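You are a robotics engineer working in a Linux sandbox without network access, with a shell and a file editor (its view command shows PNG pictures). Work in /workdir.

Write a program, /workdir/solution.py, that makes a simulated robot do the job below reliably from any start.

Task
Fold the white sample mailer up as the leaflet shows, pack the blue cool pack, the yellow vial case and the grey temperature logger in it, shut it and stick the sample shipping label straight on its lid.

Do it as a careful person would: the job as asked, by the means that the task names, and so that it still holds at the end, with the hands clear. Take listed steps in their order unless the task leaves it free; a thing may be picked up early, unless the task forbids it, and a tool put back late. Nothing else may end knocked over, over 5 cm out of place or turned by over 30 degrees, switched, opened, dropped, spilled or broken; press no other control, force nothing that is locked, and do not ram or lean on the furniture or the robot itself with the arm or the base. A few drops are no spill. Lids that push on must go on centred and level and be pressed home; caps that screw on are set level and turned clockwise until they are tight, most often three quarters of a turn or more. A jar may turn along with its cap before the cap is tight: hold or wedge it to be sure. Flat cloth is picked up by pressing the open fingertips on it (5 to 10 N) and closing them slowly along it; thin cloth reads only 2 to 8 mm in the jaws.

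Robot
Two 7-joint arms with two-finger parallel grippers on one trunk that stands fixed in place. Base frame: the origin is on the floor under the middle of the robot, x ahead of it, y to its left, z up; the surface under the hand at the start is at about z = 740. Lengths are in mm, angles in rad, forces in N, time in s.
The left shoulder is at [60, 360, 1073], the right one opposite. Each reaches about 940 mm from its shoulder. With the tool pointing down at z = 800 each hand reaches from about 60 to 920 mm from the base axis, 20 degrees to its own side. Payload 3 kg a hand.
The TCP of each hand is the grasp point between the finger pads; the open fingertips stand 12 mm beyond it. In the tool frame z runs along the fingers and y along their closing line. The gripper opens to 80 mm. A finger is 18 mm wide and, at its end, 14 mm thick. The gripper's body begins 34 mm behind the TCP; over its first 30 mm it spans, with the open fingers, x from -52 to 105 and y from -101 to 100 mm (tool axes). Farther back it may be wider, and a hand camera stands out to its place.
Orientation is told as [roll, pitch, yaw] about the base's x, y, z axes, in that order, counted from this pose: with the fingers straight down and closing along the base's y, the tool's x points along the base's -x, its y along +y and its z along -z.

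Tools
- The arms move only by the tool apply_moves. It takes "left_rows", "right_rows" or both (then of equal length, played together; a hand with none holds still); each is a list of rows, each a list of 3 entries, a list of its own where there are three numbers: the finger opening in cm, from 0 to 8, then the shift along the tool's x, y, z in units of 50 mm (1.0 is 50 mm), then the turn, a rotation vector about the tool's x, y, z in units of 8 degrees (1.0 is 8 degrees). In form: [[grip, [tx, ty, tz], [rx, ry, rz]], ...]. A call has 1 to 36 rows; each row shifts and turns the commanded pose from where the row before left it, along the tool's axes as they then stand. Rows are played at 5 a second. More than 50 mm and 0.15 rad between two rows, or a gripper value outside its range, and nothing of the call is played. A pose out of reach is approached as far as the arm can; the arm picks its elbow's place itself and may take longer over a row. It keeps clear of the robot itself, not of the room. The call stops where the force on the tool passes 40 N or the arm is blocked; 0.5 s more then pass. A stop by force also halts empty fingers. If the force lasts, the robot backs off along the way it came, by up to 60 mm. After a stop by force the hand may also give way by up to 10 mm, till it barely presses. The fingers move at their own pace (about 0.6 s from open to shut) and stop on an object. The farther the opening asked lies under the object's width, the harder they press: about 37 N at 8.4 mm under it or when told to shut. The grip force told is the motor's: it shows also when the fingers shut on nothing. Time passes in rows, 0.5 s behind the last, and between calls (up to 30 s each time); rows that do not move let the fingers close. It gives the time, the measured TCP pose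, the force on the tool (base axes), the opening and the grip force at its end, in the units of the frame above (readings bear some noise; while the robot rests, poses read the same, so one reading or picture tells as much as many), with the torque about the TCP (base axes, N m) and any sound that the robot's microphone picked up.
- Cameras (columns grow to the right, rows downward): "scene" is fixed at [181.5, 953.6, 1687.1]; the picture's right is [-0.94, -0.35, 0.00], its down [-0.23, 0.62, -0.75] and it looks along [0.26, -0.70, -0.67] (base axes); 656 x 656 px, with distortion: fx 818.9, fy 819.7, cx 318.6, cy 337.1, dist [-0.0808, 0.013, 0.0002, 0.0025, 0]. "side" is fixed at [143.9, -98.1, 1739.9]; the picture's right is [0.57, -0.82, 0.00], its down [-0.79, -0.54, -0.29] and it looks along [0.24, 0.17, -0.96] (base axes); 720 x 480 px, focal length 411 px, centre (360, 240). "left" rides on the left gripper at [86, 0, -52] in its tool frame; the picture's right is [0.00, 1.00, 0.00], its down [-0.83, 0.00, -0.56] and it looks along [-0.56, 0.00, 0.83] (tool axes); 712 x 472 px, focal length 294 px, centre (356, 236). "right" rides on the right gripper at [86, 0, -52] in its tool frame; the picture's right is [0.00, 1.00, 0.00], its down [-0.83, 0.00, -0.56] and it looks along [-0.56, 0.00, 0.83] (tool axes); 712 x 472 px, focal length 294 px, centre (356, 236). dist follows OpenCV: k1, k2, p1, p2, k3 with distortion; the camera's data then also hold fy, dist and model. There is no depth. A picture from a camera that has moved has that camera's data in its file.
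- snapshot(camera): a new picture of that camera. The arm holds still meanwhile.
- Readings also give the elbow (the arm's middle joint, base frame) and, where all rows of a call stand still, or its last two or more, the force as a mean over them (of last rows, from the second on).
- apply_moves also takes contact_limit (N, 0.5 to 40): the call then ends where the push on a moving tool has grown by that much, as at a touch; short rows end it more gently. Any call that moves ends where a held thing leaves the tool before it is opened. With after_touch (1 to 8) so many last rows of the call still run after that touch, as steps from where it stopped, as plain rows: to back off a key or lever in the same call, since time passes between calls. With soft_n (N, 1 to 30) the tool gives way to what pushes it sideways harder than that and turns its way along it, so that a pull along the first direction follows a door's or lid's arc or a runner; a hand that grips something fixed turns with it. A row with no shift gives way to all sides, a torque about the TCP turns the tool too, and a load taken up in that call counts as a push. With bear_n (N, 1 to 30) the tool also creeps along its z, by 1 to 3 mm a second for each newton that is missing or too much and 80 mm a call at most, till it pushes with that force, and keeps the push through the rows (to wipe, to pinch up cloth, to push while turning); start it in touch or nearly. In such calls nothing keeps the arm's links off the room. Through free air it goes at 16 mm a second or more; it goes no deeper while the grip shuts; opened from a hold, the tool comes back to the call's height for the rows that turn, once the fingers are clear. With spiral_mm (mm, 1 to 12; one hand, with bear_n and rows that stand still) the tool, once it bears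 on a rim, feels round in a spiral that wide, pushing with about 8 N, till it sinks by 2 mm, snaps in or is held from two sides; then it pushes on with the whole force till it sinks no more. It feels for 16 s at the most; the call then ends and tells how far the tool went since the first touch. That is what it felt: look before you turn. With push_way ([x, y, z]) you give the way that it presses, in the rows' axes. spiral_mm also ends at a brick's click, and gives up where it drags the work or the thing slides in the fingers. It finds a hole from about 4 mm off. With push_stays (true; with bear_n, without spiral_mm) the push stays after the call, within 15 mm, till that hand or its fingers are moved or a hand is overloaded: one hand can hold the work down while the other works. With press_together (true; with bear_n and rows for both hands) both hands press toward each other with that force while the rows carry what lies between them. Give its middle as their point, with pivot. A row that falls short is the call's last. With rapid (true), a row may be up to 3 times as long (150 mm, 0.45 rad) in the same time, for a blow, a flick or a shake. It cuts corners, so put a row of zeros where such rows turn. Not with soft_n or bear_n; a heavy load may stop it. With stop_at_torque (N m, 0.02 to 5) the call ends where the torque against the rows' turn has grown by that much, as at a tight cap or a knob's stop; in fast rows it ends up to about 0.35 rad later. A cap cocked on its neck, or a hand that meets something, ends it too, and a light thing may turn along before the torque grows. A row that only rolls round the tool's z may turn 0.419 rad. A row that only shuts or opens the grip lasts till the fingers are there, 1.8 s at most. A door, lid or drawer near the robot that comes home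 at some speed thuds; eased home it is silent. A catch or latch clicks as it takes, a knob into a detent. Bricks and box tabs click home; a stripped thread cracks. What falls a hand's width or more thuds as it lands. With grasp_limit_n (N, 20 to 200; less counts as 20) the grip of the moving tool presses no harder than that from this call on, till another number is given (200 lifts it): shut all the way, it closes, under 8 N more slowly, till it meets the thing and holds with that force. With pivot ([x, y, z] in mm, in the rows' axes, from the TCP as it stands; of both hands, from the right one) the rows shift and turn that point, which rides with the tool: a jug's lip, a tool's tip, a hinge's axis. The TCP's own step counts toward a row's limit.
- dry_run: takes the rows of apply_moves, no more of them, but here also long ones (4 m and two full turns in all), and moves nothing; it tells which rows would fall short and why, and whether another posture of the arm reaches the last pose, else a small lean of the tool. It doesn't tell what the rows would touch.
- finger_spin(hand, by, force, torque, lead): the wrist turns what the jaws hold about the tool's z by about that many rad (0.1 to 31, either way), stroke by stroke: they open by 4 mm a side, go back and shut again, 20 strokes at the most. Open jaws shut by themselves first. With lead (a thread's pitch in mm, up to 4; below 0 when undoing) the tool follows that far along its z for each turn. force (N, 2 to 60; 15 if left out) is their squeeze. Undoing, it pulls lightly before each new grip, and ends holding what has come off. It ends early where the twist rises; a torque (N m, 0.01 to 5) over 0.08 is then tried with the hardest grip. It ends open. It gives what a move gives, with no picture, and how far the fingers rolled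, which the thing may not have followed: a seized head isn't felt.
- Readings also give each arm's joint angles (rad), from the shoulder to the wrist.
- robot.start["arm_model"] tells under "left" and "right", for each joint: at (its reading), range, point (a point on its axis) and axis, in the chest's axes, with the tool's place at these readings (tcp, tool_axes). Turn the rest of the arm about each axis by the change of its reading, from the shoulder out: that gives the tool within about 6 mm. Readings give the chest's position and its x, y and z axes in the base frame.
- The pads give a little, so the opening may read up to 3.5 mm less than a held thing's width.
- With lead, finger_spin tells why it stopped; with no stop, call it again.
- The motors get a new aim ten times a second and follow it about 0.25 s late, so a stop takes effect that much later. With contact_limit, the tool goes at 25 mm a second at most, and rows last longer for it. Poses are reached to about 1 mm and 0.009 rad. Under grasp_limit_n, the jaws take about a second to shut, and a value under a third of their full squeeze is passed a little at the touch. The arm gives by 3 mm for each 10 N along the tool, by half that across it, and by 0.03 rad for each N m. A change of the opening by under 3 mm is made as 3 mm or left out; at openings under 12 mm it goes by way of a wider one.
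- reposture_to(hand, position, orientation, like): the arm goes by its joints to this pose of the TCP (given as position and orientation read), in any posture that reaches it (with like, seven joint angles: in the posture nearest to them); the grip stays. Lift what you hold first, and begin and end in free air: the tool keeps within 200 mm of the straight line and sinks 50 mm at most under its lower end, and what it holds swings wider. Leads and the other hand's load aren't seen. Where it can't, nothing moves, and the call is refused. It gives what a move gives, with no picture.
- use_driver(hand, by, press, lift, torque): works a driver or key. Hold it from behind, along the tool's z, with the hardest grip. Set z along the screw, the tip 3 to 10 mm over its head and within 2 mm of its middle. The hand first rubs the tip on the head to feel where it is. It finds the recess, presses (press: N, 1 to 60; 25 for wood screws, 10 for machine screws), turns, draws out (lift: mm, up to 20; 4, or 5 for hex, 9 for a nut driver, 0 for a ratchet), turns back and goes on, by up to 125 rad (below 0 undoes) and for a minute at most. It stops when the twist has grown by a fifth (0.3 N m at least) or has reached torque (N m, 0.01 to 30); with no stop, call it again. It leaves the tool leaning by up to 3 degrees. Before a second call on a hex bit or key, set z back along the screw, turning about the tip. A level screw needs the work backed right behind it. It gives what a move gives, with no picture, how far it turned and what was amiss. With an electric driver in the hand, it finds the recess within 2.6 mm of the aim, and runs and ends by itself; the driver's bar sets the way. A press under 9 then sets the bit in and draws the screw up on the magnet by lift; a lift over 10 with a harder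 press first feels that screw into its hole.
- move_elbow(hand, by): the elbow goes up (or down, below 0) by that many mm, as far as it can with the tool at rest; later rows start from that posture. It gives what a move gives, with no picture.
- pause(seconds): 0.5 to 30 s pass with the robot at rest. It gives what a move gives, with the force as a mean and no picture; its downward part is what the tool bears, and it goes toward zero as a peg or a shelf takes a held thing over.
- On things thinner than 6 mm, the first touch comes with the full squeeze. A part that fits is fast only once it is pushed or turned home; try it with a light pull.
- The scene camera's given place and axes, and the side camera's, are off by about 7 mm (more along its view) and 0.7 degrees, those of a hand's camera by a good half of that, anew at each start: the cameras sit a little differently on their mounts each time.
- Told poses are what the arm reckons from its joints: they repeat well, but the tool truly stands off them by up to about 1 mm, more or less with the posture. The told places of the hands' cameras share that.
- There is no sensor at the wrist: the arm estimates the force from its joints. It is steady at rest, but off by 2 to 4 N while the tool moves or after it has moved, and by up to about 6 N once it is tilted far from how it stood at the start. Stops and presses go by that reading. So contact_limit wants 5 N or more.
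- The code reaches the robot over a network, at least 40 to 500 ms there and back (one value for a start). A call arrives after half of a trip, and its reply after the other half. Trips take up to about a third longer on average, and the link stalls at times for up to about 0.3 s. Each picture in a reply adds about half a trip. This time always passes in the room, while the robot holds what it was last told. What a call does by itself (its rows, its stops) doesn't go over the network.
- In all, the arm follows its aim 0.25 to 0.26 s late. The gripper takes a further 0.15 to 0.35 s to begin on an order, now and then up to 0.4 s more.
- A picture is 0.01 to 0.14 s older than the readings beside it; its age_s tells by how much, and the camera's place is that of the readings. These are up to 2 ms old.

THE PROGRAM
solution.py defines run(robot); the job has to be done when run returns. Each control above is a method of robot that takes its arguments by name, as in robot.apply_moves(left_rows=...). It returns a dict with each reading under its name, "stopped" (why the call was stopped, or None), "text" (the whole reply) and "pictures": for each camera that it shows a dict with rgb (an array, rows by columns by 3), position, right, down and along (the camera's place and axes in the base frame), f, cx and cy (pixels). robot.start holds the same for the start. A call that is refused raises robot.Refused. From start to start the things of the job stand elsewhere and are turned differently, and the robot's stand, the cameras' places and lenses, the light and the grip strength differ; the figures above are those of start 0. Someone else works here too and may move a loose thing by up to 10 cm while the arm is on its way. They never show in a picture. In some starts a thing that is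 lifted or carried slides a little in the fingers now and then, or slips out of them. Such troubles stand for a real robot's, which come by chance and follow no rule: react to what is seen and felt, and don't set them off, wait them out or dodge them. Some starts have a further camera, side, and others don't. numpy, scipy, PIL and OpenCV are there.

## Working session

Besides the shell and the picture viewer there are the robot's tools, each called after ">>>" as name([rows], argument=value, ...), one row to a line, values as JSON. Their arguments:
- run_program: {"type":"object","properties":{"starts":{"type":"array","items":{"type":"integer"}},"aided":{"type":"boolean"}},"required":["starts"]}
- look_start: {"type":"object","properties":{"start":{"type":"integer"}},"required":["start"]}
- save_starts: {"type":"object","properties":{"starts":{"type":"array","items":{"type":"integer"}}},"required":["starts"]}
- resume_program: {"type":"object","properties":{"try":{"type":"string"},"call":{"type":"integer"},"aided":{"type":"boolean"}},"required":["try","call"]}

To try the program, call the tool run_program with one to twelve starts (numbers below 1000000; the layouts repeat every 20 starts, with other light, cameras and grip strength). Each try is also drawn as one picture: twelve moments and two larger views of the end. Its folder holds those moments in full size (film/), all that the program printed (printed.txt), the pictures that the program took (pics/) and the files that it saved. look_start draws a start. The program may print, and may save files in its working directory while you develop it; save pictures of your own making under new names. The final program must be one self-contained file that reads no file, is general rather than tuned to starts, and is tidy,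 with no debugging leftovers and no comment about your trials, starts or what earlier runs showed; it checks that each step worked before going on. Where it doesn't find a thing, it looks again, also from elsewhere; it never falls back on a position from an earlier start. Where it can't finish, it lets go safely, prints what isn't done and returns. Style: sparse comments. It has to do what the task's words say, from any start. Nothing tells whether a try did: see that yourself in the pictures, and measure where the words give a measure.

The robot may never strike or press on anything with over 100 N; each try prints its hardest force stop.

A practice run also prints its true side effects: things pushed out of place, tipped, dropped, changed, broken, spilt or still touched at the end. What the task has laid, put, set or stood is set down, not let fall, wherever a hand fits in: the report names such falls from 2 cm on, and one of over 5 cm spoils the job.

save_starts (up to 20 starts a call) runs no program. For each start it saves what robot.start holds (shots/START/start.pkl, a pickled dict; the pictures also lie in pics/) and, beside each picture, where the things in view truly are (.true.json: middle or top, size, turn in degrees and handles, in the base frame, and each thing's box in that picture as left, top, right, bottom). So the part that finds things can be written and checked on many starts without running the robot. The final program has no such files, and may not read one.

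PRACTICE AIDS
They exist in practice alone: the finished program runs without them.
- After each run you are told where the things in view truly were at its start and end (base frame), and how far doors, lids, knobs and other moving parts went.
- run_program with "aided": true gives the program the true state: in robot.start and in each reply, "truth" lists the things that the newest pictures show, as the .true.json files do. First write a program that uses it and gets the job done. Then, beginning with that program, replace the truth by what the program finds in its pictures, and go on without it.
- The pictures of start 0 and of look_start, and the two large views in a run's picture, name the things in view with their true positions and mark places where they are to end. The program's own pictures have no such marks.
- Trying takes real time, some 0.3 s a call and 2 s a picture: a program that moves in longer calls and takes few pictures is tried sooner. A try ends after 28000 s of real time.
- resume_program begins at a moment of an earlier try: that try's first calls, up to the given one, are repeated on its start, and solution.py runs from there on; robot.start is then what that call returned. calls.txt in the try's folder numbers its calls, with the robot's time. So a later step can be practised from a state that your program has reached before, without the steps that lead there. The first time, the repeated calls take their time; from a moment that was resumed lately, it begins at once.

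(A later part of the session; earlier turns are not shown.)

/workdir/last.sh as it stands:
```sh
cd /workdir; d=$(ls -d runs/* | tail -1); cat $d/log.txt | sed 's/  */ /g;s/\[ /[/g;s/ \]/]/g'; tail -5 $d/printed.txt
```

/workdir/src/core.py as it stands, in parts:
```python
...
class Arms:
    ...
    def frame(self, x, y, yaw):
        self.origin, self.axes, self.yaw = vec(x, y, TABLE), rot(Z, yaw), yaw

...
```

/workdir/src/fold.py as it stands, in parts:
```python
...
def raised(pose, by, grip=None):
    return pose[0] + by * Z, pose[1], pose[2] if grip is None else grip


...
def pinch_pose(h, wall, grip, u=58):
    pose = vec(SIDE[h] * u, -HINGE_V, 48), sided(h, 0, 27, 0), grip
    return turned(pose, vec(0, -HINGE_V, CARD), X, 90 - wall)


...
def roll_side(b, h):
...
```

```bash
cd /workdir; ./last.sh
```

```text
[5 t=149 pinch] r[57.6 -68.7 46.5] e[-0.4 0.8 0.3] F[3 0 -1] g3 | box [0. 1. 2.] y0.0 t0 bw=74 fw=73 l=1 rbe=-1
[7 t=152 carried] r[57. -68.6 48.1] e[-1. 0.9 -0.1] F[2 -1 0] g3 | box [0. 1. 2.] y0.0 t1 bw=74 fw=73 l=1 rbe=-1
[8 t=154 upright] r[57.1 -55.2 48.2] e[-0.9 1.3 4.2] F[4 -2 10] g3 | box [0. 2. 1.] y0.0 t0 bw=73 fw=90 l=1 rbe=-1
[9 t=158] l[-135.5 128.8 27.8] e[0. -0.1 0.7] F[0 2 2] g80 r[57.1 -55.1 48.2] e[-0.9 1.4 4.2] F[3 -2 11] g3 | box [0. 2. 1.] y0.0 t0 bw=73 fw=90 lbe=7 llw=1 rbe=-1
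[10 t=160 30] l[-160.9 83.2 27.2] e[-0. -0.8 0.1] F[0 0 0] g80 r[57.2 -55.1 48.2] e[-0.8 1.4 4.2] F[4 -2 11] g3 | box [0. 2. 1.] y0.0 t0 bw=90 fw=90 lbe=36 llw=1
[11 t=162 60] l[-161.3 48.6 32.4] e[-0. -0.3 -0.1] F[-2 0 0] g80 r[57.2 -55.1 48.1] e[-0.8 1.4 4.1] F[4 -2 11] g3 | box [0. 2. 1.] y0.0 t0 fw=90 lbe=70 llw=1
[12 t=164 90] l[-146.1 19.3 39.7] e[-0.1 -1.1 -0.4] F[-2 1 1] g80 r[57.2 -55. 48.1] e[-0.8 1.5 4.1] F[4 -1 10] g3 | box [0. 2. 1.] y0.0 t0 fw=90 lbe=98 llw=1
[13 t=166 120] l[-128.6 18.8 40.1] e[0.3 -0.7 -0.] F[1 1 1] g80 r[57.2 -55. 48.1] e[-0.8 1.5 4.1] F[4 -2 10] g3 | box [0. 2. 1.] y0.0 t0 fw=90 lbe=117 llw=1
[14 t=168 150] l[-111. 27.3 39.4] e[-0.1 -1.1 -0.7] F[-1 -1 -1] g80 r[57.2 -55. 48.1] e[-0.8 1.5 4.1] F[3 -1 10] g3 | box [0. 2. 1.] y0.0 t0 bw=70 fw=90 lbe=141 llw=1
[15 t=178] l[-111. 27.3 39.4] e[-0.1 -1.1 -0.7] F[-1 -1 -1] g80 r[57.2 -55. 48.1] e[-0.8 1.5 4.1] F[3 -1 10] g3 | box [0. 2. 1.] y0.0 t0 bw=70 fw=90 lbe=141 llw=1
[16 t=180 rest] l[-157.7 -1. 97.4] e[-0.1 -0.3 -0.2] F[1 0 0] g80 r[57.2 -54.9 48.1] e[-0.8 1.6 4.1] F[4 -1 11] g3 | box [0. 2. 1.] y0.0 t0 fw=90 lbe=83 llw=1
[17 t=184] l[-126.9 -123.1 40.3] e[-0.2 0.1 0.4] F[1 -1 2] g80 r[57.2 -54.9 48.] e[-0.8 1.6 4.] F[4 -1 10] g3 | box [0. 2. 1.] y0.0 t0 bw=69 fw=90 rbe=-1
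[18 t=186 30] l[-131.5 -96. 40.4] e[0.2 -0.7 0.5] F[0 -2 1] g80 r[57.4 -54.5 48.1] e[-0.6 2. 4.1] F[3 0 10] g3 | box [1. 3. 1.] y-1.0 t0 bw=69 fw=90 lfe=24 rbe=-1
[19 t=188 90] l[-104.6 -66.6 39.1] e[-0.7 -0.1 -0.8] F[-1 0 0] g80 r[57.4 -54.4 48.1] e[-0.6 2.1 4.1] F[3 -1 10] g3 | box [1. 3. 2.] y-1.0 t0 bw=69 fw=90 lbe=83 lfe=87
[20 t=190 145] l[-70.9 -72. 40.] e[-0.5 0.3 0.1] F[0 2 0] g80 r[57.5 -54.6 48.1] e[-0.5 1.9 4.1] F[4 -1 9] g3 | box [1. 3. 1.] y0.0 t0 bw=69 fw=90 lbe=83 lfe=147 rbe=-1
[21 t=200] l[-70.9 -72. 40.] e[-0.5 0.3 0.1] F[0 2 0] g80 r[57.5 -54.6 48.1] e[-0.5 1.9 4.1] F[4 -1 9] g3 | box [0. 2. 2.] y0.0 t0 bw=69 fw=90 lbe=83 lfe=146 rbe=-1
[22 t=203 rest] l[-120.9 -75.7 149.2] e[-0.4 -0.5 -0.7] F[1 1 0] g80 r[57.5 -54.7 48.] e[-0.5 1.8 4.] F[3 -1 9] g3 | box [0. 2. 2.] y0.0 t0 bw=69 fw=90 lbe=83 lfe=86 rbe=-1
[25 t=208 free] r[57.7 -69. 145.7] e[-0.3 0.5 -0.5] F[2 0 -1] g30 | box [0. 1. 1.] y0.0 t0 fw=73 lbe=83 lfe=86 llw=1
[30 t=216 pinch] l[-58.1 -69.3 45.9] e[-0.1 0.6 -0.1] F[2 1 -1] g3 | box [0. 1. 2.] y0.0 t0 bw=69 fw=73 lbe=83 lfe=86 llw=1
[31 t=218 upright] l[-58.3 -56.9 47.9] e[-0.3 -0.4 3.9] F[1 -2 11] g3 | box [-1. 0. 2.] y0.0 t0 bw=69 fw=90 lbe=83 lfe=86 llw=1
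[32 t=222] l[-58.3 -56.8 47.9] e[-0.3 -0.3 3.9] F[0 -2 9] g3 r[134.3 129.4 27.9] e[-1.2 0.5 0.8] F[5 1 2] g80 | box [-1. 0. 1.] y0.0 t0 bw=70 fw=90 lbe=83 lfe=86 rbe=6
[33 t=224 30] l[-58.3 -56.8 47.8] e[-0.3 -0.3 3.8] F[0 -2 10] g3 r[159.8 84.3 27.2] e[-1.1 0.3 0.1] F[4 2 1] g80 | box [0. 0. 1.] y0.0 t0 fw=90 lbe=83 lfe=86 rbe=34
[34 t=226 60] l[-58.3 -56.7 47.8] e[-0.3 -0.2 3.8] F[1 -3 11] g3 r[159.7 50. 32.9] e[-1.6 1.1 0.4] F[2 3 1] g80 | box [-1. 0. 2.] y0.0 t0 fw=90 lbe=83 lfe=86 rbe=71
[35 t=228 90] l[-58.4 -56.7 47.8] e[-0.4 -0.2 3.8] F[0 -2 10] g3 r[145. 21.5 40.3] e[-1. 1.1 0.2] F[2 0 2] g80 | box [-1. 1. 1.] y0.0 t0 fw=90 lbe=83 lfe=86 rbe=98 rlw=2
[36 t=230 120] l[-58.4 -56.7 47.8] e[-0.4 -0.2 3.8] F[0 -2 9] g3 r[127.7 20.4 40.3] e[-1.2 0.9 0.2] F[3 2 0] g80 | box [-1. 1. 2.] y0.0 t0 fw=90 lbe=83 lfe=86 rbe=118 rlw=2
[37 t=232 150] l[-58.4 -56.6 47.8] e[-0.4 -0.1 3.8] F[1 -3 10] g3 r[110.4 29.2 40.] e[-0.5 0.8 -0.1] F[3 -1 1] g80 | box [-1. 1. 2.] y0.0 t0 fw=90 lbe=83 lfe=86 rbe=144 rlw=2
[38 t=241] l[-58.4 -56.6 47.8] e[-0.4 -0.1 3.8] F[1 -3 10] g3 r[110.4 29.2 40.] e[-0.5 0.8 -0.1] F[3 -1 1] g80 | box [-1. 1. 1.] y0.0 t0 fw=90 lbe=83 lfe=86 rbe=144 rlw=2
[39 t=244 rest] l[-58.5 -56.6 47.6] e[-0.5 -0.1 3.6] F[-1 -2 9] g3 r[156.1 0.6 97.9] e[-1.5 1.3 0.3] F[3 0 -1] g80 | box [-1. 1. 2.] y0.0 t0 fw=90 lbe=83 lfe=86 rbe=85 rlw=2
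[40 t=248] l[-58.5 -56.6 47.6] e[-0.5 -0.1 3.6] F[0 -3 10] g3 r[125. -121.9 39.1] e[-1.7 1.3 -0.8] F[3 0 2] g80 | box [-1. 0. 1.] y0.0 t0 bw=70 fw=90 lbe=83 lfe=86
[41 t=249 30] l[-58.5 -56.3 47.6] e[-0.5 0.2 3.6] F[0 -2 9] g3 r[130.4 -94.3 39.8] e[-1.3 1. -0.1] F[2 -2 0] g80 | box [-2. 2. 1.] y1.0 t0 bw=70 fw=90 lbe=83 lfe=86 rfe=26
[42 t=252 90] l[-58.6 -56.4 47.6] e[-0.6 0.1 3.6] F[0 -2 10] g3 r[102.6 -64.9 40.1] e[-1.3 1.6 0.2] F[4 -1 1] g80 | box [-2. 2. 2.] y1.0 t0 fw=90 lbe=83 lfe=86 rbe=85 rfe=89
[43 t=254 145] l[-58.6 -56.5 47.6] e[-0.6 0. 3.6] F[0 -2 8] g3 r[69.6 -70.4 40.2] e[-0.8 1.9 0.3] F[3 2 2] g80 | box [-1. 1. 2.] y0.0 t0 bw=70 fw=90 lbe=83 lfe=86 rbe=85 rfe=143
[44 t=263] l[-58.6 -56.5 47.6] e[-0.6 0. 3.6] F[0 -2 8] g3 r[69.6 -70.4 40.2] e[-0.8 1.9 0.3] F[3 2 2] g80 | box [-1. 1. 1.] y0.0 t0 bw=70 fw=90 lbe=83 lfe=86 rbe=85 rfe=142
[45 t=266 rest] l[-58.7 -56.6 47.6] e[-0.7 -0.1 3.6] F[0 -2 9] g3 r[119.4 -74.2 149.6] e[-1.1 1. -0.3] F[3 1 -2] g80 | box [-1. 1. 2.] y0.0 t0 bw=70 fw=90 lbe=83 lfe=86 rbe=85 rfe=84
[47 t=266 end] l[-58.7 -56.6 47.6] e[-0.7 -0.1 3.6] F[0 -2 9] g3 r[119.4 -74.2 149.6] e[-1.1 1. -0.3] F[3 1 -2] g80 | box [-1. 1. 2.] y0.0 t0 bw=70 fw=90 lbe=83 lfe=86 rbe=85 rfe=84
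[0.3 0.4 0.3 2.4 1.3 0.3 -2.3] [0.6 0. 0. 2.6 0.6 0.4 -1.5]
```

```bash
cd /workdir; ls; cat mk.sh last.sh; cat src/core.py
```

```text
__pycache__
arm.npy
arm.py
dry.json
e1.py
e2.py
e3.py
e4.py
f1.py
f2.py
f3.py
fake.py
fitarm.py
g1.py
g2.py
geo.py
ik.py
last.sh
lay.py
lib0.py
mk.sh
mont.py
pics
r.py
rect.py
runs
shots
solution.py
src
start0
summ.py
top.py
v
cd /workdir; cat src/core.py "$@" > solution.py; python3 -m py_compile solution.py
cd /workdir; d=$(ls -d runs/* | tail -1); cat $d/log.txt | sed 's/  */ /g;s/\[ /[/g;s/ \]/]/g'; tail -5 $d/printed.txt
import numpy as np
import cv2
from scipy.spatial.transform import Rotation

HANDS = ('left', 'right')
X, Y, Z = np.eye(3)
DOWN = np.diag([-1.0, 1.0, -1.0])
TABLE = 740.0
TIP = 12.3


class Trouble(Exception):
    pass


def vec(*a):
    return np.array(a, float)


def unit(v):
    return np.asarray(v, float) / np.linalg.norm(v)


def rot(axis, deg):
    return Rotation.from_rotvec(unit(axis) * np.radians(deg)).as_matrix()


def sin(deg):
    return np.sin(np.radians(deg))


def cos(deg):
    return np.cos(np.radians(deg))


def wrap(deg, period=360):
    return (deg + period / 2) % period - period / 2


def tool(heading, lean=0, toward=0):
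    """Fingers down, the camera toward `heading`, the wrist leaning by `lean` toward `toward`."""
    return rot([-sin(toward), cos(toward), 0], lean) @ rot(Z, heading - 180) @ DOWN


def split(R, hand):
    """A tool orientation as lean vector and heading, the heading kept inside the wrist's range."""
    up = -R[:, 2]
    axis = np.cross(Z, up)
    lean = axis * np.arctan2(np.linalg.norm(axis), up[2]) / max(np.linalg.norm(axis), 1e-9)
    x = Rotation.from_rotvec(-lean).apply(R[:, 0])
    middle = 105 if hand == 'left' else 255
    return np.append(lean, middle + wrap(np.degrees(np.arctan2(x[1], x[0])) - middle))


def join(s):
    return Rotation.from_rotvec(s[:3]).as_matrix() @ tool(s[3])


def at(point, R, grip, x=0, y=0):
    """The pose that puts the spot (x, y) of the fingertips' end face on `point`."""
    return vec(*point) - R @ vec(x, y, TIP), R, grip


def foot(point, R, grip):
    """The pose with the fingertips' middle over `point` and their lowest corner at its height."""
    drop = 9 * abs(R[2, 0]) + (grip / 2 + 14) * abs(R[2, 1])
    return at(vec(*point) + drop * Z, R, grip)


class Arms:
    """Moves the hands through poses given in a work frame on the table."""

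    def __init__(self, robot):
        self.robot = robot
        self.read = robot.start
        self.frame(0, 0, 0)
        self.aim = {h: self.measured(h) for h in HANDS}
        self.grip = {h: self.read[h + '_opening'] for h in HANDS}

    def measured(self, hand):
        R = Rotation.from_euler('xyz', self.read[hand + '_orientation']).as_matrix() @ DOWN
        return vec(*self.read[hand + '_position']), R

    def sync(self, hand):
        self.aim[hand] = self.measured(hand)

    def frame(self, x, y, yaw):
        self.origin, self.axes, self.yaw = vec(x, y, TABLE), rot(Z, yaw), yaw

    def local(self, p):
        return (np.asarray(p) - self.origin) @ self.axes

    def pose(self, hand, shift=(0, 0, 0), grip=None):
        p, R = self.aim[hand]
        return self.local(p) + shift, self.axes.T @ R, self.grip[hand] if grip is None else grip

    def place(self, hand):
        return self.local(self.read[hand + '_position'])

    def force(self, hand):
        return self.axes.T @ self.read[hand + '_force']

    def steps(self, paths, speed, turn):
        last = {h: self.aim[h] for h in paths}
        out = {h: [] for h in paths}
        for k in range(max(map(len, paths.values()))):
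            legs, n = {}, 1
            for h, path in paths.items():
                p, R, grip = path[min(k, len(path) - 1)]
                p, R = self.origin + self.axes @ p, self.axes @ R
                a, b = split(last[h][1], h), split(R, h)
                if abs(wrap(b[3] - a[3])) < 15:
                    b[3] = a[3] + wrap(b[3] - a[3])
                angle = np.degrees(np.linalg.norm(b[:3] - a[:3])) + abs(b[3] - a[3])
                n = max(n, int(np.ceil(5 * max(np.linalg.norm(p - last[h][0]) / min(speed, 240), angle / min(turn, 42)) - 0.02)))
                legs[h] = last[h][0], p, a, b, grip
                last[h] = p, R
            for h, (p0, p, a, b, grip) in legs.items():
                out[h] += [(p0 + (p - p0) * t, join(a + (b - a) * t), grip) for t in np.arange(1, n + 1) / n]
        return out

    def go(self, *paths, **options):
        why = self.attempt(*paths, **options)
        if why:
            raise Trouble(why)

    def attempt(self, paths, speed=200, turn=40, wait=0, lead=0, **options):
        """Plays each hand's poses in step and returns why that stopped early, if it did."""
        paths = {h: [p] if isinstance(p, tuple) else p for h, p in paths.items()}
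        steps = self.steps(paths, speed, turn)
        for h, s in steps.items():
            steps[h] = [(*self.aim[h], s[0][2])] * lead + s + s[-1:] * wait
        for first in range(0, len(steps[h]), 36):
            rows = {}
            for h in paths:
                rows[h + '_rows'] = []
                for q, Q, grip in steps[h][first:first + 36]:
                    p, R = self.aim[h]
                    twist = Rotation.from_matrix(R.T @ Q).as_rotvec() / np.radians(8)
                    rows[h + '_rows'].append([float(np.clip(grip / 10, 0, 8)), list(R.T @ (q - p) / 50), list(twist)])
                    self.aim[h], self.grip[h] = (q, Q), grip
            self.read = self.robot.apply_moves(**rows, **options)
            why = self.read['stopped'] or ('out of reach' if 'out of reach' in self.read['text'] else None)
            if why or 'bear_n' in options:
                for h in HANDS:
                    if h in paths or f'({h} hand)' in self.read['text']:
                        self.sync(h)
            if why:
                return why

    def bear(self, hand, way, newtons, path=None, **options):
        way = self.pose(hand)[1].T @ unit(way)
        return self.attempt({hand: path or self.pose(hand)}, bear_n=newtons, push_way=list(way), **options)
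```

```bash
cd /workdir; cat src/fold.py; cat src/dev.py; cat r.py
```

```text
SIDE = {'right': 1, 'left': -1}
OTHER = {'right': 'left', 'left': 'right'}
HINGE_V, HINGE_U, EAR_U, CARD = 56.5, 93.3, 90.5, 1.5


def sided(hand, heading, lean=0, toward=0):
    """A tool orientation told for the right hand, mirrored for the left."""
    return tool(heading, lean, toward) if hand == 'right' else tool(180 - heading, lean, 180 - toward)


def against(point, normal, R, grip=0, finger=None, overlap=0):
    """The pose in which the fingertips, or the one farthest along `finger`, touch a panel's face at `point`."""
    n = R.T @ normal
    half, y = (grip / 2 + 14, 0) if finger is None else (7, np.sign(R[:, 1] @ finger) * (grip / 2 + 7))
    return at(point + normal * (CARD + 9 * abs(n[0]) + half * abs(n[1]) + overlap * max(0, n[2])), R, grip, y=y)


def turned(pose, pivot, axis, deg, shift=(0, 0, 0)):
    Q = rot(axis, deg)
    return pivot + Q @ (pose[0] - pivot) + shift, Q @ pose[1], pose[2]


def raised(pose, by, grip=None):
    return pose[0] + by * Z, pose[1], pose[2] if grip is None else grip


def span(a, b, step):
    return np.linspace(a, b, int(np.ceil(abs(b - a) / step)) + 1)


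def hold(b, h, q, R, g, n=22):
    b.go({h: foot((*q, 8), R, g)})
    b.go({h: foot((*q, 2), R, g)}, 6)
    b.go({h: foot((*q, 3 - n / 2.3), R, g)}, 10); show(b, 'hold')


def unhold(b, h, rise=100):
    b.go({h: b.pose(h, (0, 0, 14))}, 20)
    b.go({h: b.pose(h, (0, 0, rise - 14))})


def park(b, h, R=None):
    return at((SIDE[h] * 270, 10, 230), sided(h, -90) if R is None else R, b.grip[h])


def slide(b, x, y, yaw):
    R = {'right': tool(-90, 12, 135), 'left': tool(-90, 12, -45)}
    tips = lambda out, z: {h: at((s * (143 + out), -s * (58.5 + out), z), R[h], 0, -s * 9, s * 14) for h, s in SIDE.items()}
    b.go(tips(6, 130)); true_frame(b, 'left')
    b.go(tips(6, 6)); b.go(tips(6, -2.5), 6); show(b)
    b.go(tips(0, -1.5), 10); show(b)
    shift = b.local((x, y, TABLE)); turn = wrap(yaw - b.yaw)
    b.go({h: [turned(p, 0 * Z, Z, turn * t, shift * t) for t in span(0, 1, 0.2)[1:]] for h, p in tips(0, -1.5).items()}, 40, 12); show(b)
    b.frame(x, y, yaw)
    b.go(tips(5, 0), 20); b.go(tips(5, 150)); true_frame(b, 'left'); print(b.origin, b.yaw)


def fold_front(b):
    H, R = tool(90, 22, 90), tool(90, 42, -90)
    P = lambda a: against(vec(-44, -HINGE_V - 36 * cos(a), CARD + 36 * sin(a)), vec(0, -sin(a), -cos(a)), R, overlap=22)
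    low = lambda v, z: at((-44, v, z), R, 0, x=9)
    b.go({'left': at((-200, 0, 170), tool(90), 0), 'right': at((170, 30, 170), tool(90), 80)}); true_frame(b, 'left')
    b.go({'left': [low(-115, 100), low(-120, 10), low(-112, -28), low(-95, -28)]}, 120); show(b)
    b.go({'right': at((60, 30, 70), H, 80)})
    hold(b, 'right', (25, 15), H, 80)
    for A in ((0, 10, 20), (30, 45, 60), (75, 90, 105), (120, 128), (139,)):
        b.go({'left': [P(a) for a in A]}, 30); show(b, A[-1])
    b.robot.pause(seconds=9); show(b)
    b.go({'left': [P(a) for a in (115, 95, 70)] + [at((-120, -100, 110), R, 0)]}, 60); show(b, 'rest')
    unhold(b, 'right', 30)


def pinch_pose(h, wall, grip, u=58):
    pose = vec(SIDE[h] * u, -HINGE_V, 48), sided(h, 0, 27, 0), grip
    return turned(pose, vec(0, -HINGE_V, CARD), X, 90 - wall)


def pinch(b, h, wall=80):
    b.go({h: raised(pinch_pose(h, wall, 40), 90)}); true_frame(b, h)
    wall = ang(b, 'front wall')
    b.go({h: pinch_pose(h, wall, 40)}, 100)
    b.go({h: pinch_pose(h, wall, 0)}, wait=3, grasp_limit_n=25); show(b, 'pinch')
    return wall


def let_go(b, h, wall=80):
    b.go({h: pinch_pose(h, wall, 0)}, 20, 15)
    b.go({h: pinch_pose(h, wall, 30)}, wait=3)
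    b.go({h: raised(pinch_pose(h, wall, 30), 100)}); show(b, 'free')


def lift_back(b):
    H = tool(90, 22, 90)
    b.go({'right': foot((70, 98, 40), H, 0), 'left': at((-190, -40, 170), tool(180), 40)})
    wall = pinch(b, 'left')
    hold(b, 'right', (70, 98), H, 0, 16)
    P = lambda t: turned(pinch_pose('left', wall + 0.7 * t, 0), 0 * Z, X, 0, 113 * vec(0, 1 - cos(t), sin(t)))
    for A in ((10, 20, 30, 40), (50, 60, 70), (78,), (86,)):
        b.go({'left': [P(t) for t in A]}, 50); show(b, A[-1])
    b.robot.pause(seconds=9)
    b.go({'left': [P(t) for t in (72, 60, 46)]}, 50); show(b)
    b.go({'right': [b.pose('right', (0, 0, 20)), b.pose('right', (60, 10, 80)), b.pose('right', (190, -20, 150))]}, 100); show(b)
    b.go({'left': [P(t) for t in (34, 22, 10, 0)]}, 50); show(b)
    let_go(b, 'left', wall)


def fold_back(b):
    H = tool(0, 24, 0)
    def P(a, out=0):
        lean, u = 72, 101
        r = np.interp(a, (35, 90), (132, 118))
        return against(vec(-u - out, HINGE_V + r * cos(a), CARD + r * sin(a)), vec(0, sin(a), -cos(a)), tool(0, lean, 180), overlap=(131 - u) / sin(lean))
    b.go({'right': foot((168, 0, 110), H, 76), 'left': at((-260, 60, 220), tool(-90), 0)}); true_frame(b, 'right')
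    hold(b, 'right', (168, 0), H, 76)
    a0 = ang(b, 'back wall') - 5
    b.go({'left': [raised(P(a0, 50), 110), P(a0, 35), P(a0)]}, 150, 60); show(b)
    for A in ((a0 + 10,), (55,), (65,), (80,), (95, 110), (120, 128), (136,)):
        b.go({'left': [P(a) for a in A]}, 50); show(b, A[-1])
    b.robot.pause(seconds=9); show(b)
    b.go({'left': [P(a) for a in (115, 95, 80, 68)] + [P(68, 50)]}, 80); show(b, 'rest')
    b.go({'left': at((-250, 20, 200), tool(-90), 40)})
    unhold(b, 'right', 140)


def upright(b, h, wall):
    b.go({h: [pinch_pose(h, 90, 0), raised(pinch_pose(h, 90, 0), -4)]}, 10, 15); show(b, 'upright')


def carry(b, h, wall, x, y, yaw):
    b.go({h: raised(pinch_pose(h, wall, 0), 2)}, 10)
    b.frame(x, y, yaw)
    b.go({h: raised(pinch_pose(h, wall, 0), 2)}, 60, 15); show(b, 'carried')


def fold_ears(b, h, to=None):
    s, g = SIDE[h], OTHER[h]
    b.go({h: at((s * 260, 20, 190), sided(h, 0), 80)})
    wall = pinch(b, g)
    if to is not None: carry(b, g, wall, *to)
    upright(b, g, wall)
    def B(a, out=0):
        turn = np.clip(a, 0, 90)
        R = sided(h, -turn, np.interp(a, (35, 90), (25, 10)), -turn)
        d, n = vec(s * cos(a), -sin(a), 0), vec(s * sin(a), cos(a), 0)
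        r = np.interp(a, (40, 90), (44, 38))
        return against(vec(s * EAR_U, HINGE_V + 4, np.interp(a, (40, 90), (16, 28))) + (r + out) * d, n, R, 80, finger=-(vec(s * sin(turn), cos(turn), 0)))
    b.go({h: [raised(B(-15, 70), 110), B(-15, 35), B(-15)]}, 120, 60); show(b)
    for A in ((0, 15, 30), (45, 60), (75, 90), (105, 120), (135, 150)):
        b.go({h: [B(a) for a in A]}, 40); show(b, A[-1])
    b.robot.pause(seconds=9); show(b)
    b.go({h: [B(a) for a in (130, 110, 90)] + [raised(B(80), 10), raised(B(80, 30), 60)]}, 60); show(b, 'rest')
    R = sided(h, 0, 15, 0)
    def F(a):
        d, n = vec(s * cos(a), sin(a), 0), vec(s * sin(a), -cos(a), 0)
        return against(vec(s * EAR_U, -HINGE_V, 28) + 37 * d, n, R, 80, finger=Y)
    b.go({h: [raised(F(-15), 70), F(-15)]}, 120, 60); show(b)
    for A in ((0, 15, 30), (45, 60, 75, 90), (105, 120, 135, 145)):
        b.go({h: [F(a) for a in A]}, 40); show(b, A[-1])
    b.robot.pause(seconds=9); show(b)
    b.go({h: [F(a) for a in (125, 105, 85, 65)] + [raised(F(65), 110)]}, 80); show(b, 'rest')
    return wall


def roll_side(b, h):
    s, g = SIDE[h], OTHER[h]
    grasp = pinch_pose(g, 90, 0)
    b.go({h: at((s * 380, -20, 260), tool(-90), 80)})
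    T = lambda a: turned(grasp, vec(s * HINGE_U, 0, CARD), s * Y, a, (-s * 0.8 * a, 0, min(a, 2)))
    for A in ((0, 10, 20), (30, 40), (50, 60)):
        b.go({g: [T(a) for a in A]}, 60, 25); show(b, A[-1])
    b.robot.pause(seconds=4)
    b.go({g: [T(a) for a in (45, 30, 15, 0)]}, 60, 25); show(b)
    b.go({g: raised(grasp, -4)}, 10); show(b)
    R = tool(-90)
    def U(a, out=0):
        return at((s * (HINGE_U + 121 * cos(a) + 8.5 + out), -8, 121 * sin(a) - 12), R, 80, y=-47 * np.sign(R[0, 1]) * s)
    def V(a):
        root = vec(s * (HINGE_U - 6.9 * sin(a / 2)), -8, 59.5 + 6.9 * cos(a / 2))
        return against(root + 40 * vec(-s * sin(a), 0, cos(a)), vec(s * cos(a), 0, sin(a)), R, 80, finger=-s * X)
    a0 = ang(b, h + ' outer wall')
    b.go({h: [raised(U(a0, 8), 90), U(a0, 8)]}); show(b)
    for A in ((a0, 45, 60), (75, 90)):
        b.go({h: [U(a) for a in A]}, 50); show(b, A[-1])
    for A in ((0, 15, 30), (45, 60, 75, 90), (105, 120), (135, 145)):
        b.go({h: [V(a) for a in A]}, 40); show(b, A[-1])
    z = b.pose(h)[0][2]
    S = lambda gap: (vec(s * (95.3 - gap / 2), -8, z), R, gap)
    inner = s * b.pose(h)[0][0] - 40
    b.go({h: [(vec(s * (inner + k / 2), -8, z), R, k) for k in span(80, 95.3 - inner, 5)]}, 12); show(b, 'straddle')
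    for gap in (26, 20, 15, 10):
        b.go({h: S(gap)}, 10, wait=3, grasp_limit_n=25); show(b, gap)
    b.go({h: (S(10)[0], R, 30)}, wait=3); show(b, 'open')
    b.go({h: [b.pose(h, (0, 0, 55)), b.pose(h, (s * 140, 0, 130))]}); true_frame(b, h); show(b)


# ---- development only ----
import time as _time, pickle as _pickle
np.set_printoptions(precision=1, suppress=True, linewidth=200)
_log = open('log.txt', 'w')
_print = print
def print(*a):
    _log.write(' '.join(str(x) for x in a) + '\n'); _log.flush()
class Spy:
    def __init__(s, robot):
        s.r = robot; s.start = robot.start; s.Refused = robot.Refused; s.T = {}; s.n = 0; s.upd(s.start); s.last = s.start; s.hands = HANDS
    def upd(s, st):
        s.fresh = set()
        for t in st.get('truth', []):
            n = t['name'].replace('white sample mailer ', ''); s.T[n] = t; s.fresh.add(n)
    def __getattr__(s, name):
        def call(**kw):
            st = getattr(s.r, name)(**kw); s.n += 1; s.upd(st)
            if 'clock' in st: s.last = st
            if name == 'apply_moves': s.hands = [h for h in HANDS if h + '_rows' in kw]
            if name != 'snapshot':
                txt = [l for l in st['text'].split('\n') if l and not l.startswith(('clock', 'left_', 'right_', 'chest', 'left joints allow', 'right joints allow', 'stops so far'))]
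                if txt: print('  !', s.n, ' / '.join(t.replace('(the readings are from after the stop); the commanded pose is now the measured one', '').replace('out of reach, approached as far as the arm can', 'OOR')[:230] for t in txt))
            return st
        return call
def show(b, tag='', only=None):
    s = b.robot
    o = f"[{s.n} t={s.last['clock']:.0f} {tag}]"
    for h in HANDS:
        if h in s.hands or np.linalg.norm(b.force(h)) > 6:
            o += f" {h[0]}{b.place(h)} e{b.place(h) - b.pose(h)[0]} F{b.force(h).round().astype(int)} g{b.read[h + '_opening']:.0f}"
    m = s.T.get('white sample mailer')
    if m: o += f" | box {b.local(m['centre'])} y{wrap(m['yaw'] - np.degrees(np.arctan2(b.axes[1, 0], b.axes[0, 0]))):.1f} t{m['tilt']} "
    ab = lambda n: ''.join(w[0] for w in n.split())
    o += ' '.join(f"{ab(n)}={t['now']:.0f}" for n, t in sorted(s.T.items()) if 'now' in t and n in s.fresh and abs(t['now']) > 0.9 and (not only or ab(n) in only.split()))
    print(o)
def true_frame(b, cam=None):
    if cam: b.robot.snapshot(camera=cam)
    m = b.robot.T['white sample mailer']; b.frame(*m['centre'][:2], m['yaw'])
def ang(b, n): return b.robot.T[n]['now']
def run(robot):
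    b=Arms(Spy(robot))
    try: true_frame(b); main(b)
    except Trouble as e: show(b,'TROUBLE '+str(e)[:40])
    for c in HANDS: b.robot.snapshot(camera=c)
    show(b,'end'); print(np.round(b.read['left_joint angles'],2),np.round(b.read['right_joint angles'],2))
def main(b):
    w=fold_ears(b,'left',(510,20,-90));let_go(b,'right',w);w=fold_ears(b,'right')
```

```bash
cd /workdir; ls runs | tail -5; ls runs/031_start11 runs/031_start11/pics runs/031_start11/film; tail -5 runs/031_start11/calls.txt | cut -c1-200; ./last.sh | tail -12; cat fake.py
```

```text
027_start11
028_start12
029_start11
030_start11
031_start11
runs/031_start11:
calls.txt
film
film.png
log.txt
pics
printed.txt
solution.py

runs/031_start11/film:
00_52s.png
01_65s.png
02_83s.png
03_95s.png
04_110s.png
05_129s.png
06_146s.png
07_165s.png
08_188s.png
09_211s.png
10_241s.png
11_266s.png

runs/031_start11/pics:
087_right.json
087_right.png
119_left.json
119_left.png
140_left.json
140_left.png
141_right.json
141_right.png
105 253.6 s apply_moves
106 263.2 s pause
107 265.9 s apply_moves
108 266.0 s snapshot
109 266.1 s snapshot
[36 t=230 120] l[-58.4 -56.7 47.8] e[-0.4 -0.2 3.8] F[0 -2 9] g3 r[127.7 20.4 40.3] e[-1.2 0.9 0.2] F[3 2 0] g80 | box [-1. 1. 2.] y0.0 t0 fw=90 lbe=83 lfe=86 rbe=118 rlw=2
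[37 t=232 150] l[-58.4 -56.6 47.8] e[-0.4 -0.1 3.8] F[1 -3 10] g3 r[110.4 29.2 40.] e[-0.5 0.8 -0.1] F[3 -1 1] g80 | box [-1. 1. 2.] y0.0 t0 fw=90 lbe=83 lfe=86 rbe=144 rlw=2
[38 t=241] l[-58.4 -56.6 47.8] e[-0.4 -0.1 3.8] F[1 -3 10] g3 r[110.4 29.2 40.] e[-0.5 0.8 -0.1] F[3 -1 1] g80 | box [-1. 1. 1.] y0.0 t0 fw=90 lbe=83 lfe=86 rbe=144 rlw=2
[39 t=244 rest] l[-58.5 -56.6 47.6] e[-0.5 -0.1 3.6] F[-1 -2 9] g3 r[156.1 0.6 97.9] e[-1.5 1.3 0.3] F[3 0 -1] g80 | box [-1. 1. 2.] y0.0 t0 fw=90 lbe=83 lfe=86 rbe=85 rlw=2
[40 t=248] l[-58.5 -56.6 47.6] e[-0.5 -0.1 3.6] F[0 -3 10] g3 r[125. -121.9 39.1] e[-1.7 1.3 -0.8] F[3 0 2] g80 | box [-1. 0. 1.] y0.0 t0 bw=70 fw=90 lbe=83 lfe=86
[41 t=249 30] l[-58.5 -56.3 47.6] e[-0.5 0.2 3.6] F[0 -2 9] g3 r[130.4 -94.3 39.8] e[-1.3 1. -0.1] F[2 -2 0] g80 | box [-2. 2. 1.] y1.0 t0 bw=70 fw=90 lbe=83 lfe=86 rfe=26
[42 t=252 90] l[-58.6 -56.4 47.6] e[-0.6 0.1 3.6] F[0 -2 10] g3 r[102.6 -64.9 40.1] e[-1.3 1.6 0.2] F[4 -1 1] g80 | box [-2. 2. 2.] y1.0 t0 fw=90 lbe=83 lfe=86 rbe=85 rfe=89
[43 t=254 145] l[-58.6 -56.5 47.6] e[-0.6 0. 3.6] F[0 -2 8] g3 r[69.6 -70.4 40.2] e[-0.8 1.9 0.3] F[3 2 2] g80 | box [-1. 1. 2.] y0.0 t0 bw=70 fw=90 lbe=83 lfe=86 rbe=85 rfe=143
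[44 t=263] l[-58.6 -56.5 47.6] e[-0.6 0. 3.6] F[0 -2 8] g3 r[69.6 -70.4 40.2] e[-0.8 1.9 0.3] F[3 2 2] g80 | box [-1. 1. 1.] y0.0 t0 bw=70 fw=90 lbe=83 lfe=86 rbe=85 rfe=142
[45 t=266 rest] l[-58.7 -56.6 47.6] e[-0.7 -0.1 3.6] F[0 -2 9] g3 r[119.4 -74.2 149.6] e[-1.1 1. -0.3] F[3 1 -2] g80 | box [-1. 1. 2.] y0.0 t0 bw=70 fw=90 lbe=83 lfe=86 rbe=85 rfe=84
[47 t=266 end] l[-58.7 -56.6 47.6] e[-0.7 -0.1 3.6] F[0 -2 9] g3 r[119.4 -74.2 149.6] e[-1.1 1. -0.3] F[3 1 -2] g80 | box [-1. 1. 2.] y0.0 t0 bw=70 fw=90 lbe=83 lfe=86 rbe=85 rfe=84
[0.3 0.4 0.3 2.4 1.3 0.3 -2.3] [0.6 0. 0. 2.6 0.6 0.4 -1.5]
import sys,re
from fitarm import *
import fitarm
XA=np.load('arm.npy')
class Fake:
    class Refused(Exception): pass
    def __init__(s):
        s.q={h:np.array(M[h]['at']) for h in HANDS};s.p={h:fk(h,s.q[h])[:2] for h in HANDS};s.g={h:80 for h in HANDS};s.start=s.state();s.worst=[]
    def state(s):
        d=dict(stopped=None,text='',clock=0)
        for h in HANDS:
            d[h+'_position']=s.p[h][0];d[h+'_orientation']=Rotation.from_matrix(s.p[h][1]@DOWN.T).as_euler('xyz');d[h+'_opening']=s.g[h];d[h+'_force']=np.zeros(3)
        return d
    def frames(s,h):
        P,Q,J=fk(h,s.q[h]);w=J[4][1]+C;a5,a6,a7=J[4][0],J[5][0],J[6][0]
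        return [(P,Q),(w,np.array([np.cross(a6,a7),a6,a7]).T),(w,np.array([np.cross(a6,a5),a6,a5]).T)]
    def apply_moves(s,**kw):
        rows={h:kw[h+'_rows'] for h in HANDS if h+'_rows' in kw};G=999;Jm=(9,0,0);W=999
        for k in range(len(next(iter(rows.values())))):
            for h,r in rows.items():
                g,t,w=r[k];p,R=s.p[h];s.p[h]=p+R@np.array(t)*50,R@Rotation.from_rotvec(np.array(w)*np.radians(8)).as_matrix();s.g[h]=g*10
                assert np.linalg.norm(t)<=1.001 and np.linalg.norm(w)*np.radians(8)<=0.1501,('row too long',t,w)
                q=s.q[h].copy();q[2]+=0.15*(M[h]['at'][2]-q[2]);q=s.q[h]=ik(h,*s.p[h],q);rg=np.array(M[h]['range']);m=np.minimum(q-rg[:,0],rg[:,1]-q)
                Jm=min(Jm,(round(m.min(),2),h,int(m.argmin())+1));F=s.frames(h);W=min(W,F[1][0][0],F[0][0][0]-210*F[0][1][0,2])
            G=min(G,gap(XA,pack([(s.frames('left'),s.frames('right'))]))[0])
        f=sys._getframe()
        while f.f_back and f.f_code.co_filename!='steps' or f.f_code.co_name in('go','bear','move','hold','unhold'): f=f.f_back
        if G<LIM or Jm[0]<0.08 or W<150: print(f'{f.f_code.co_name}:{f.f_lineno} gap {G:.0f}',Jm if Jm[0]<0.08 else '',f'wrist x {W:.0f}' if W<150 else '')
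        return s.state()
    def pause(s,**k): return s.state()
    snapshot=pause
LIM=25
NOM={'front wall':79,'back wall':28,'left outer wall':33,'right outer wall':33}
show=lambda *a,**k:None;true_frame=lambda *a:None;ang=lambda b,n:NOM[n]
exec(compile(open('src/fold.py').read(),'steps','exec'))
for x,y in eval(sys.argv[1]):
    print('--',x,y);b=Arms(Fake());b.frame(x,y,-90);exec(sys.argv[2])
```

View /workdir/start0/pics/000_scene.png

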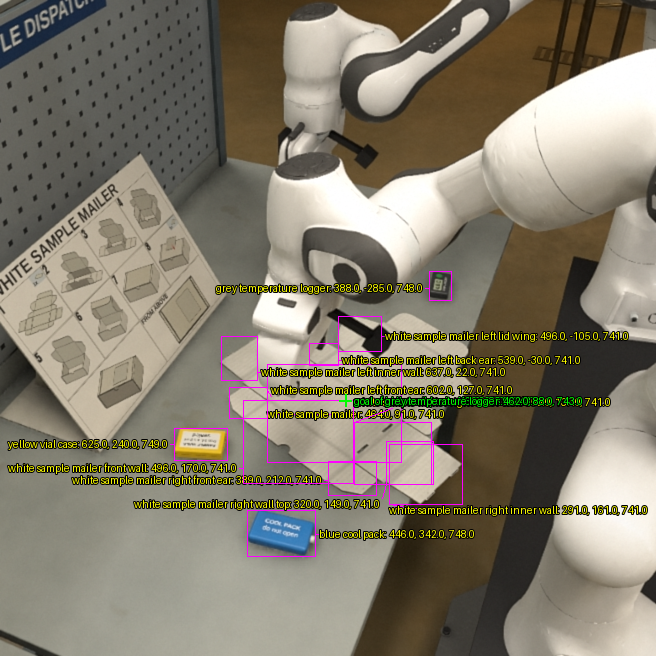

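```bash
cd /workdir; cat > r.py <<'E'
def main(b):
    b.frame(510,20,-90)
    b.aim['left']=(b.origin+b.axes@raised(pinch_pose('left',90,0),-4)[0], b.axes@pinch_pose('left',90,0)[1]); b.grip['left']=0
    roll_side(b,'right')
E
./mk.sh src/dev.py src/fold.py r.py; python3 fake.py "[(510,20)]" "b.go({'left':pinch_pose('left',90,0)});roll_side(b,'right')"
```

```text
-- 510 20
```

>>> resume_program(try="031_start11", call=107, aided=true)

```text
start 11: the program ran to its end; ended at 286 s after 10 calls; force stops 1, the hardest at 42 N; side effects: wm box front is still touched; wm box right inner is still touched; picture: runs/032_start11/film.png
truly, at the start (base frame, mm): white sample mailer middle [461.0, -40.0, 741.0], turned -95.0 degrees; blue cool pack middle [453.0, 276.0, 748.0], turned -2.0 degrees; white sample mailer inside top [465.0, -40.0, 743.0], turned -95.0 degrees; yellow vial case middle [680.0, 150.0, 749.0], turned -160.0 degrees; grey temperature logger middle [466.0, -414.0, 748.0], turned 57.0 degrees; sample shipping label middle [649.0, -354.0, 815.0], turned -106.0 degrees; white sample mailer left back ear middle [553.0, 68.0, 741.0], turned to 0.0 degrees (shut 90.0, open 0.0); white sample mailer left lid wing middle [639.0, 50.0, 741.0], turned to 0.0 degrees (shut 90.0, open 0.0); white sample mailer left inner wall middle [475.0, 146.0, 741.0], turned to 0.0 degrees (shut 90.0, open 0.0); white sample mailer left wall top middle [473.0, 115.0, 741.0], turned to 0.0 degrees (shut 90.0, open 0.0); white sample mailer left outer wall middle [470.0, 82.0, 741.0], turned to -0.0 degrees (shut 90.0, open 0.0); label feeder middle [690.0, -366.0, 777.0], turned -106.0 degrees; white sample mailer right inner wall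 middle [446.0, -226.0, 741.0], turned to 0.0 degrees (shut 90.0, open 0.0); white sample mailer right wall top middle [448.0, -194.0, 741.0], turned to 0.0 degrees (shut 90.0, open 0.0); white sample mailer right back ear middle [535.0, -161.0, 741.0], turned to 0.0 degrees (shut 90.0, open 0.0); white sample mailer lid middle [630.0, -53.0, 741.0], turned to -0.0 degrees (shut 90.0, open 0.0)
truly, at the end (base frame, mm): white sample mailer middle [512.0, 19.0, 742.0], turned -90.0 degrees; blue cool pack middle [453.0, 276.0, 748.0], turned -2.0 degrees; white sample mailer inside top [516.0, 19.0, 743.0], turned -90.0 degrees; yellow vial case middle [658.0, 123.0, 749.0], turned -159.0 degrees; grey temperature logger middle [466.0, -414.0, 748.0], turned 57.0 degrees; sample shipping label middle [649.0, -354.0, 815.0], turned -106.0 degrees; white sample mailer left front ear middle [480.0, 111.0, 769.0], turned to 85.9 degrees (shut 90.0, open 0.0); white sample mailer front wall middle [455.0, 19.0, 770.0], turned to 89.8 degrees (shut 90.0, open 0.0); white sample mailer left outer wall middle [512.0, 142.0, 742.0], turned to 0.8 degrees (shut 90.0, open 0.0); white sample mailer right inner wall middle [512.0, -161.0, 775.0], turned to -0.3 degrees (shut 90.0, open 0.0); white sample mailer left back ear middle [555.0, 112.0, 776.0], turned to 83.0 degrees (shut 90.0, open 0.0); white sample mailer left wall top middle [512.0, 174.0, 742.0], turned to 0.0 degrees (shut 90.0, open 0.0); white sample mailer back wall middle [579.0, 19.0, 769.0], turned to 69.2 degrees (shut 90.0, open 0.0); white sample mailer left inner wall middle [512.0, 206.0, 743.0], turned to -0.0 degrees (shut 90.0, open 0.0); white sample mailer right front ear middle [480.0, -74.0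, 769.0], turned to 83.4 degrees (shut 90.0, open 0.0); white sample mailer right outer wall middle [512.0, -101.0, 752.0], turned to 21.2 degrees (shut 90.0, open 0.0)
truly, parts that move: white sample mailer left back ear turns from 90 (shut) to 0 (open) degrees: 0 at the start, 0 to 141.4 on the way, 83 at the end; white sample mailer left lid wing turns from 90 (shut) to 0 (open) degrees: 0 at the start, 0 to 1.5 on the way, 1.4 at the end; white sample mailer left inner wall turns from 90 (shut) to 0 (open) degrees: 0 at the start, 0 to 0 on the way, -0 at the end; white sample mailer left wall top turns from 90 (shut) to 0 (open) degrees: 0 at the start, 0 to 0 on the way, 0 at the end; white sample mailer left outer wall turns from 90 (shut) to 0 (open) degrees: -0 at the start, -0 to 0.9 on the way, 0.8 at the end; white sample mailer right inner wall turns from 90 (shut) to 0 (open) degrees: 0 at the start, -0.3 to 0.4 on the way, -0.3 at the end; white sample mailer right wall top turns from 90 (shut) to 0 (open) degrees: 0 at the start, -0.5 to 0 on the way, -0.5 at the end; white sample mailer right back ear turns from 90 (shut) to 0 (open) degrees: 0 at the start, -1.4 to 144.2 on the way, 85.3 at the end
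```

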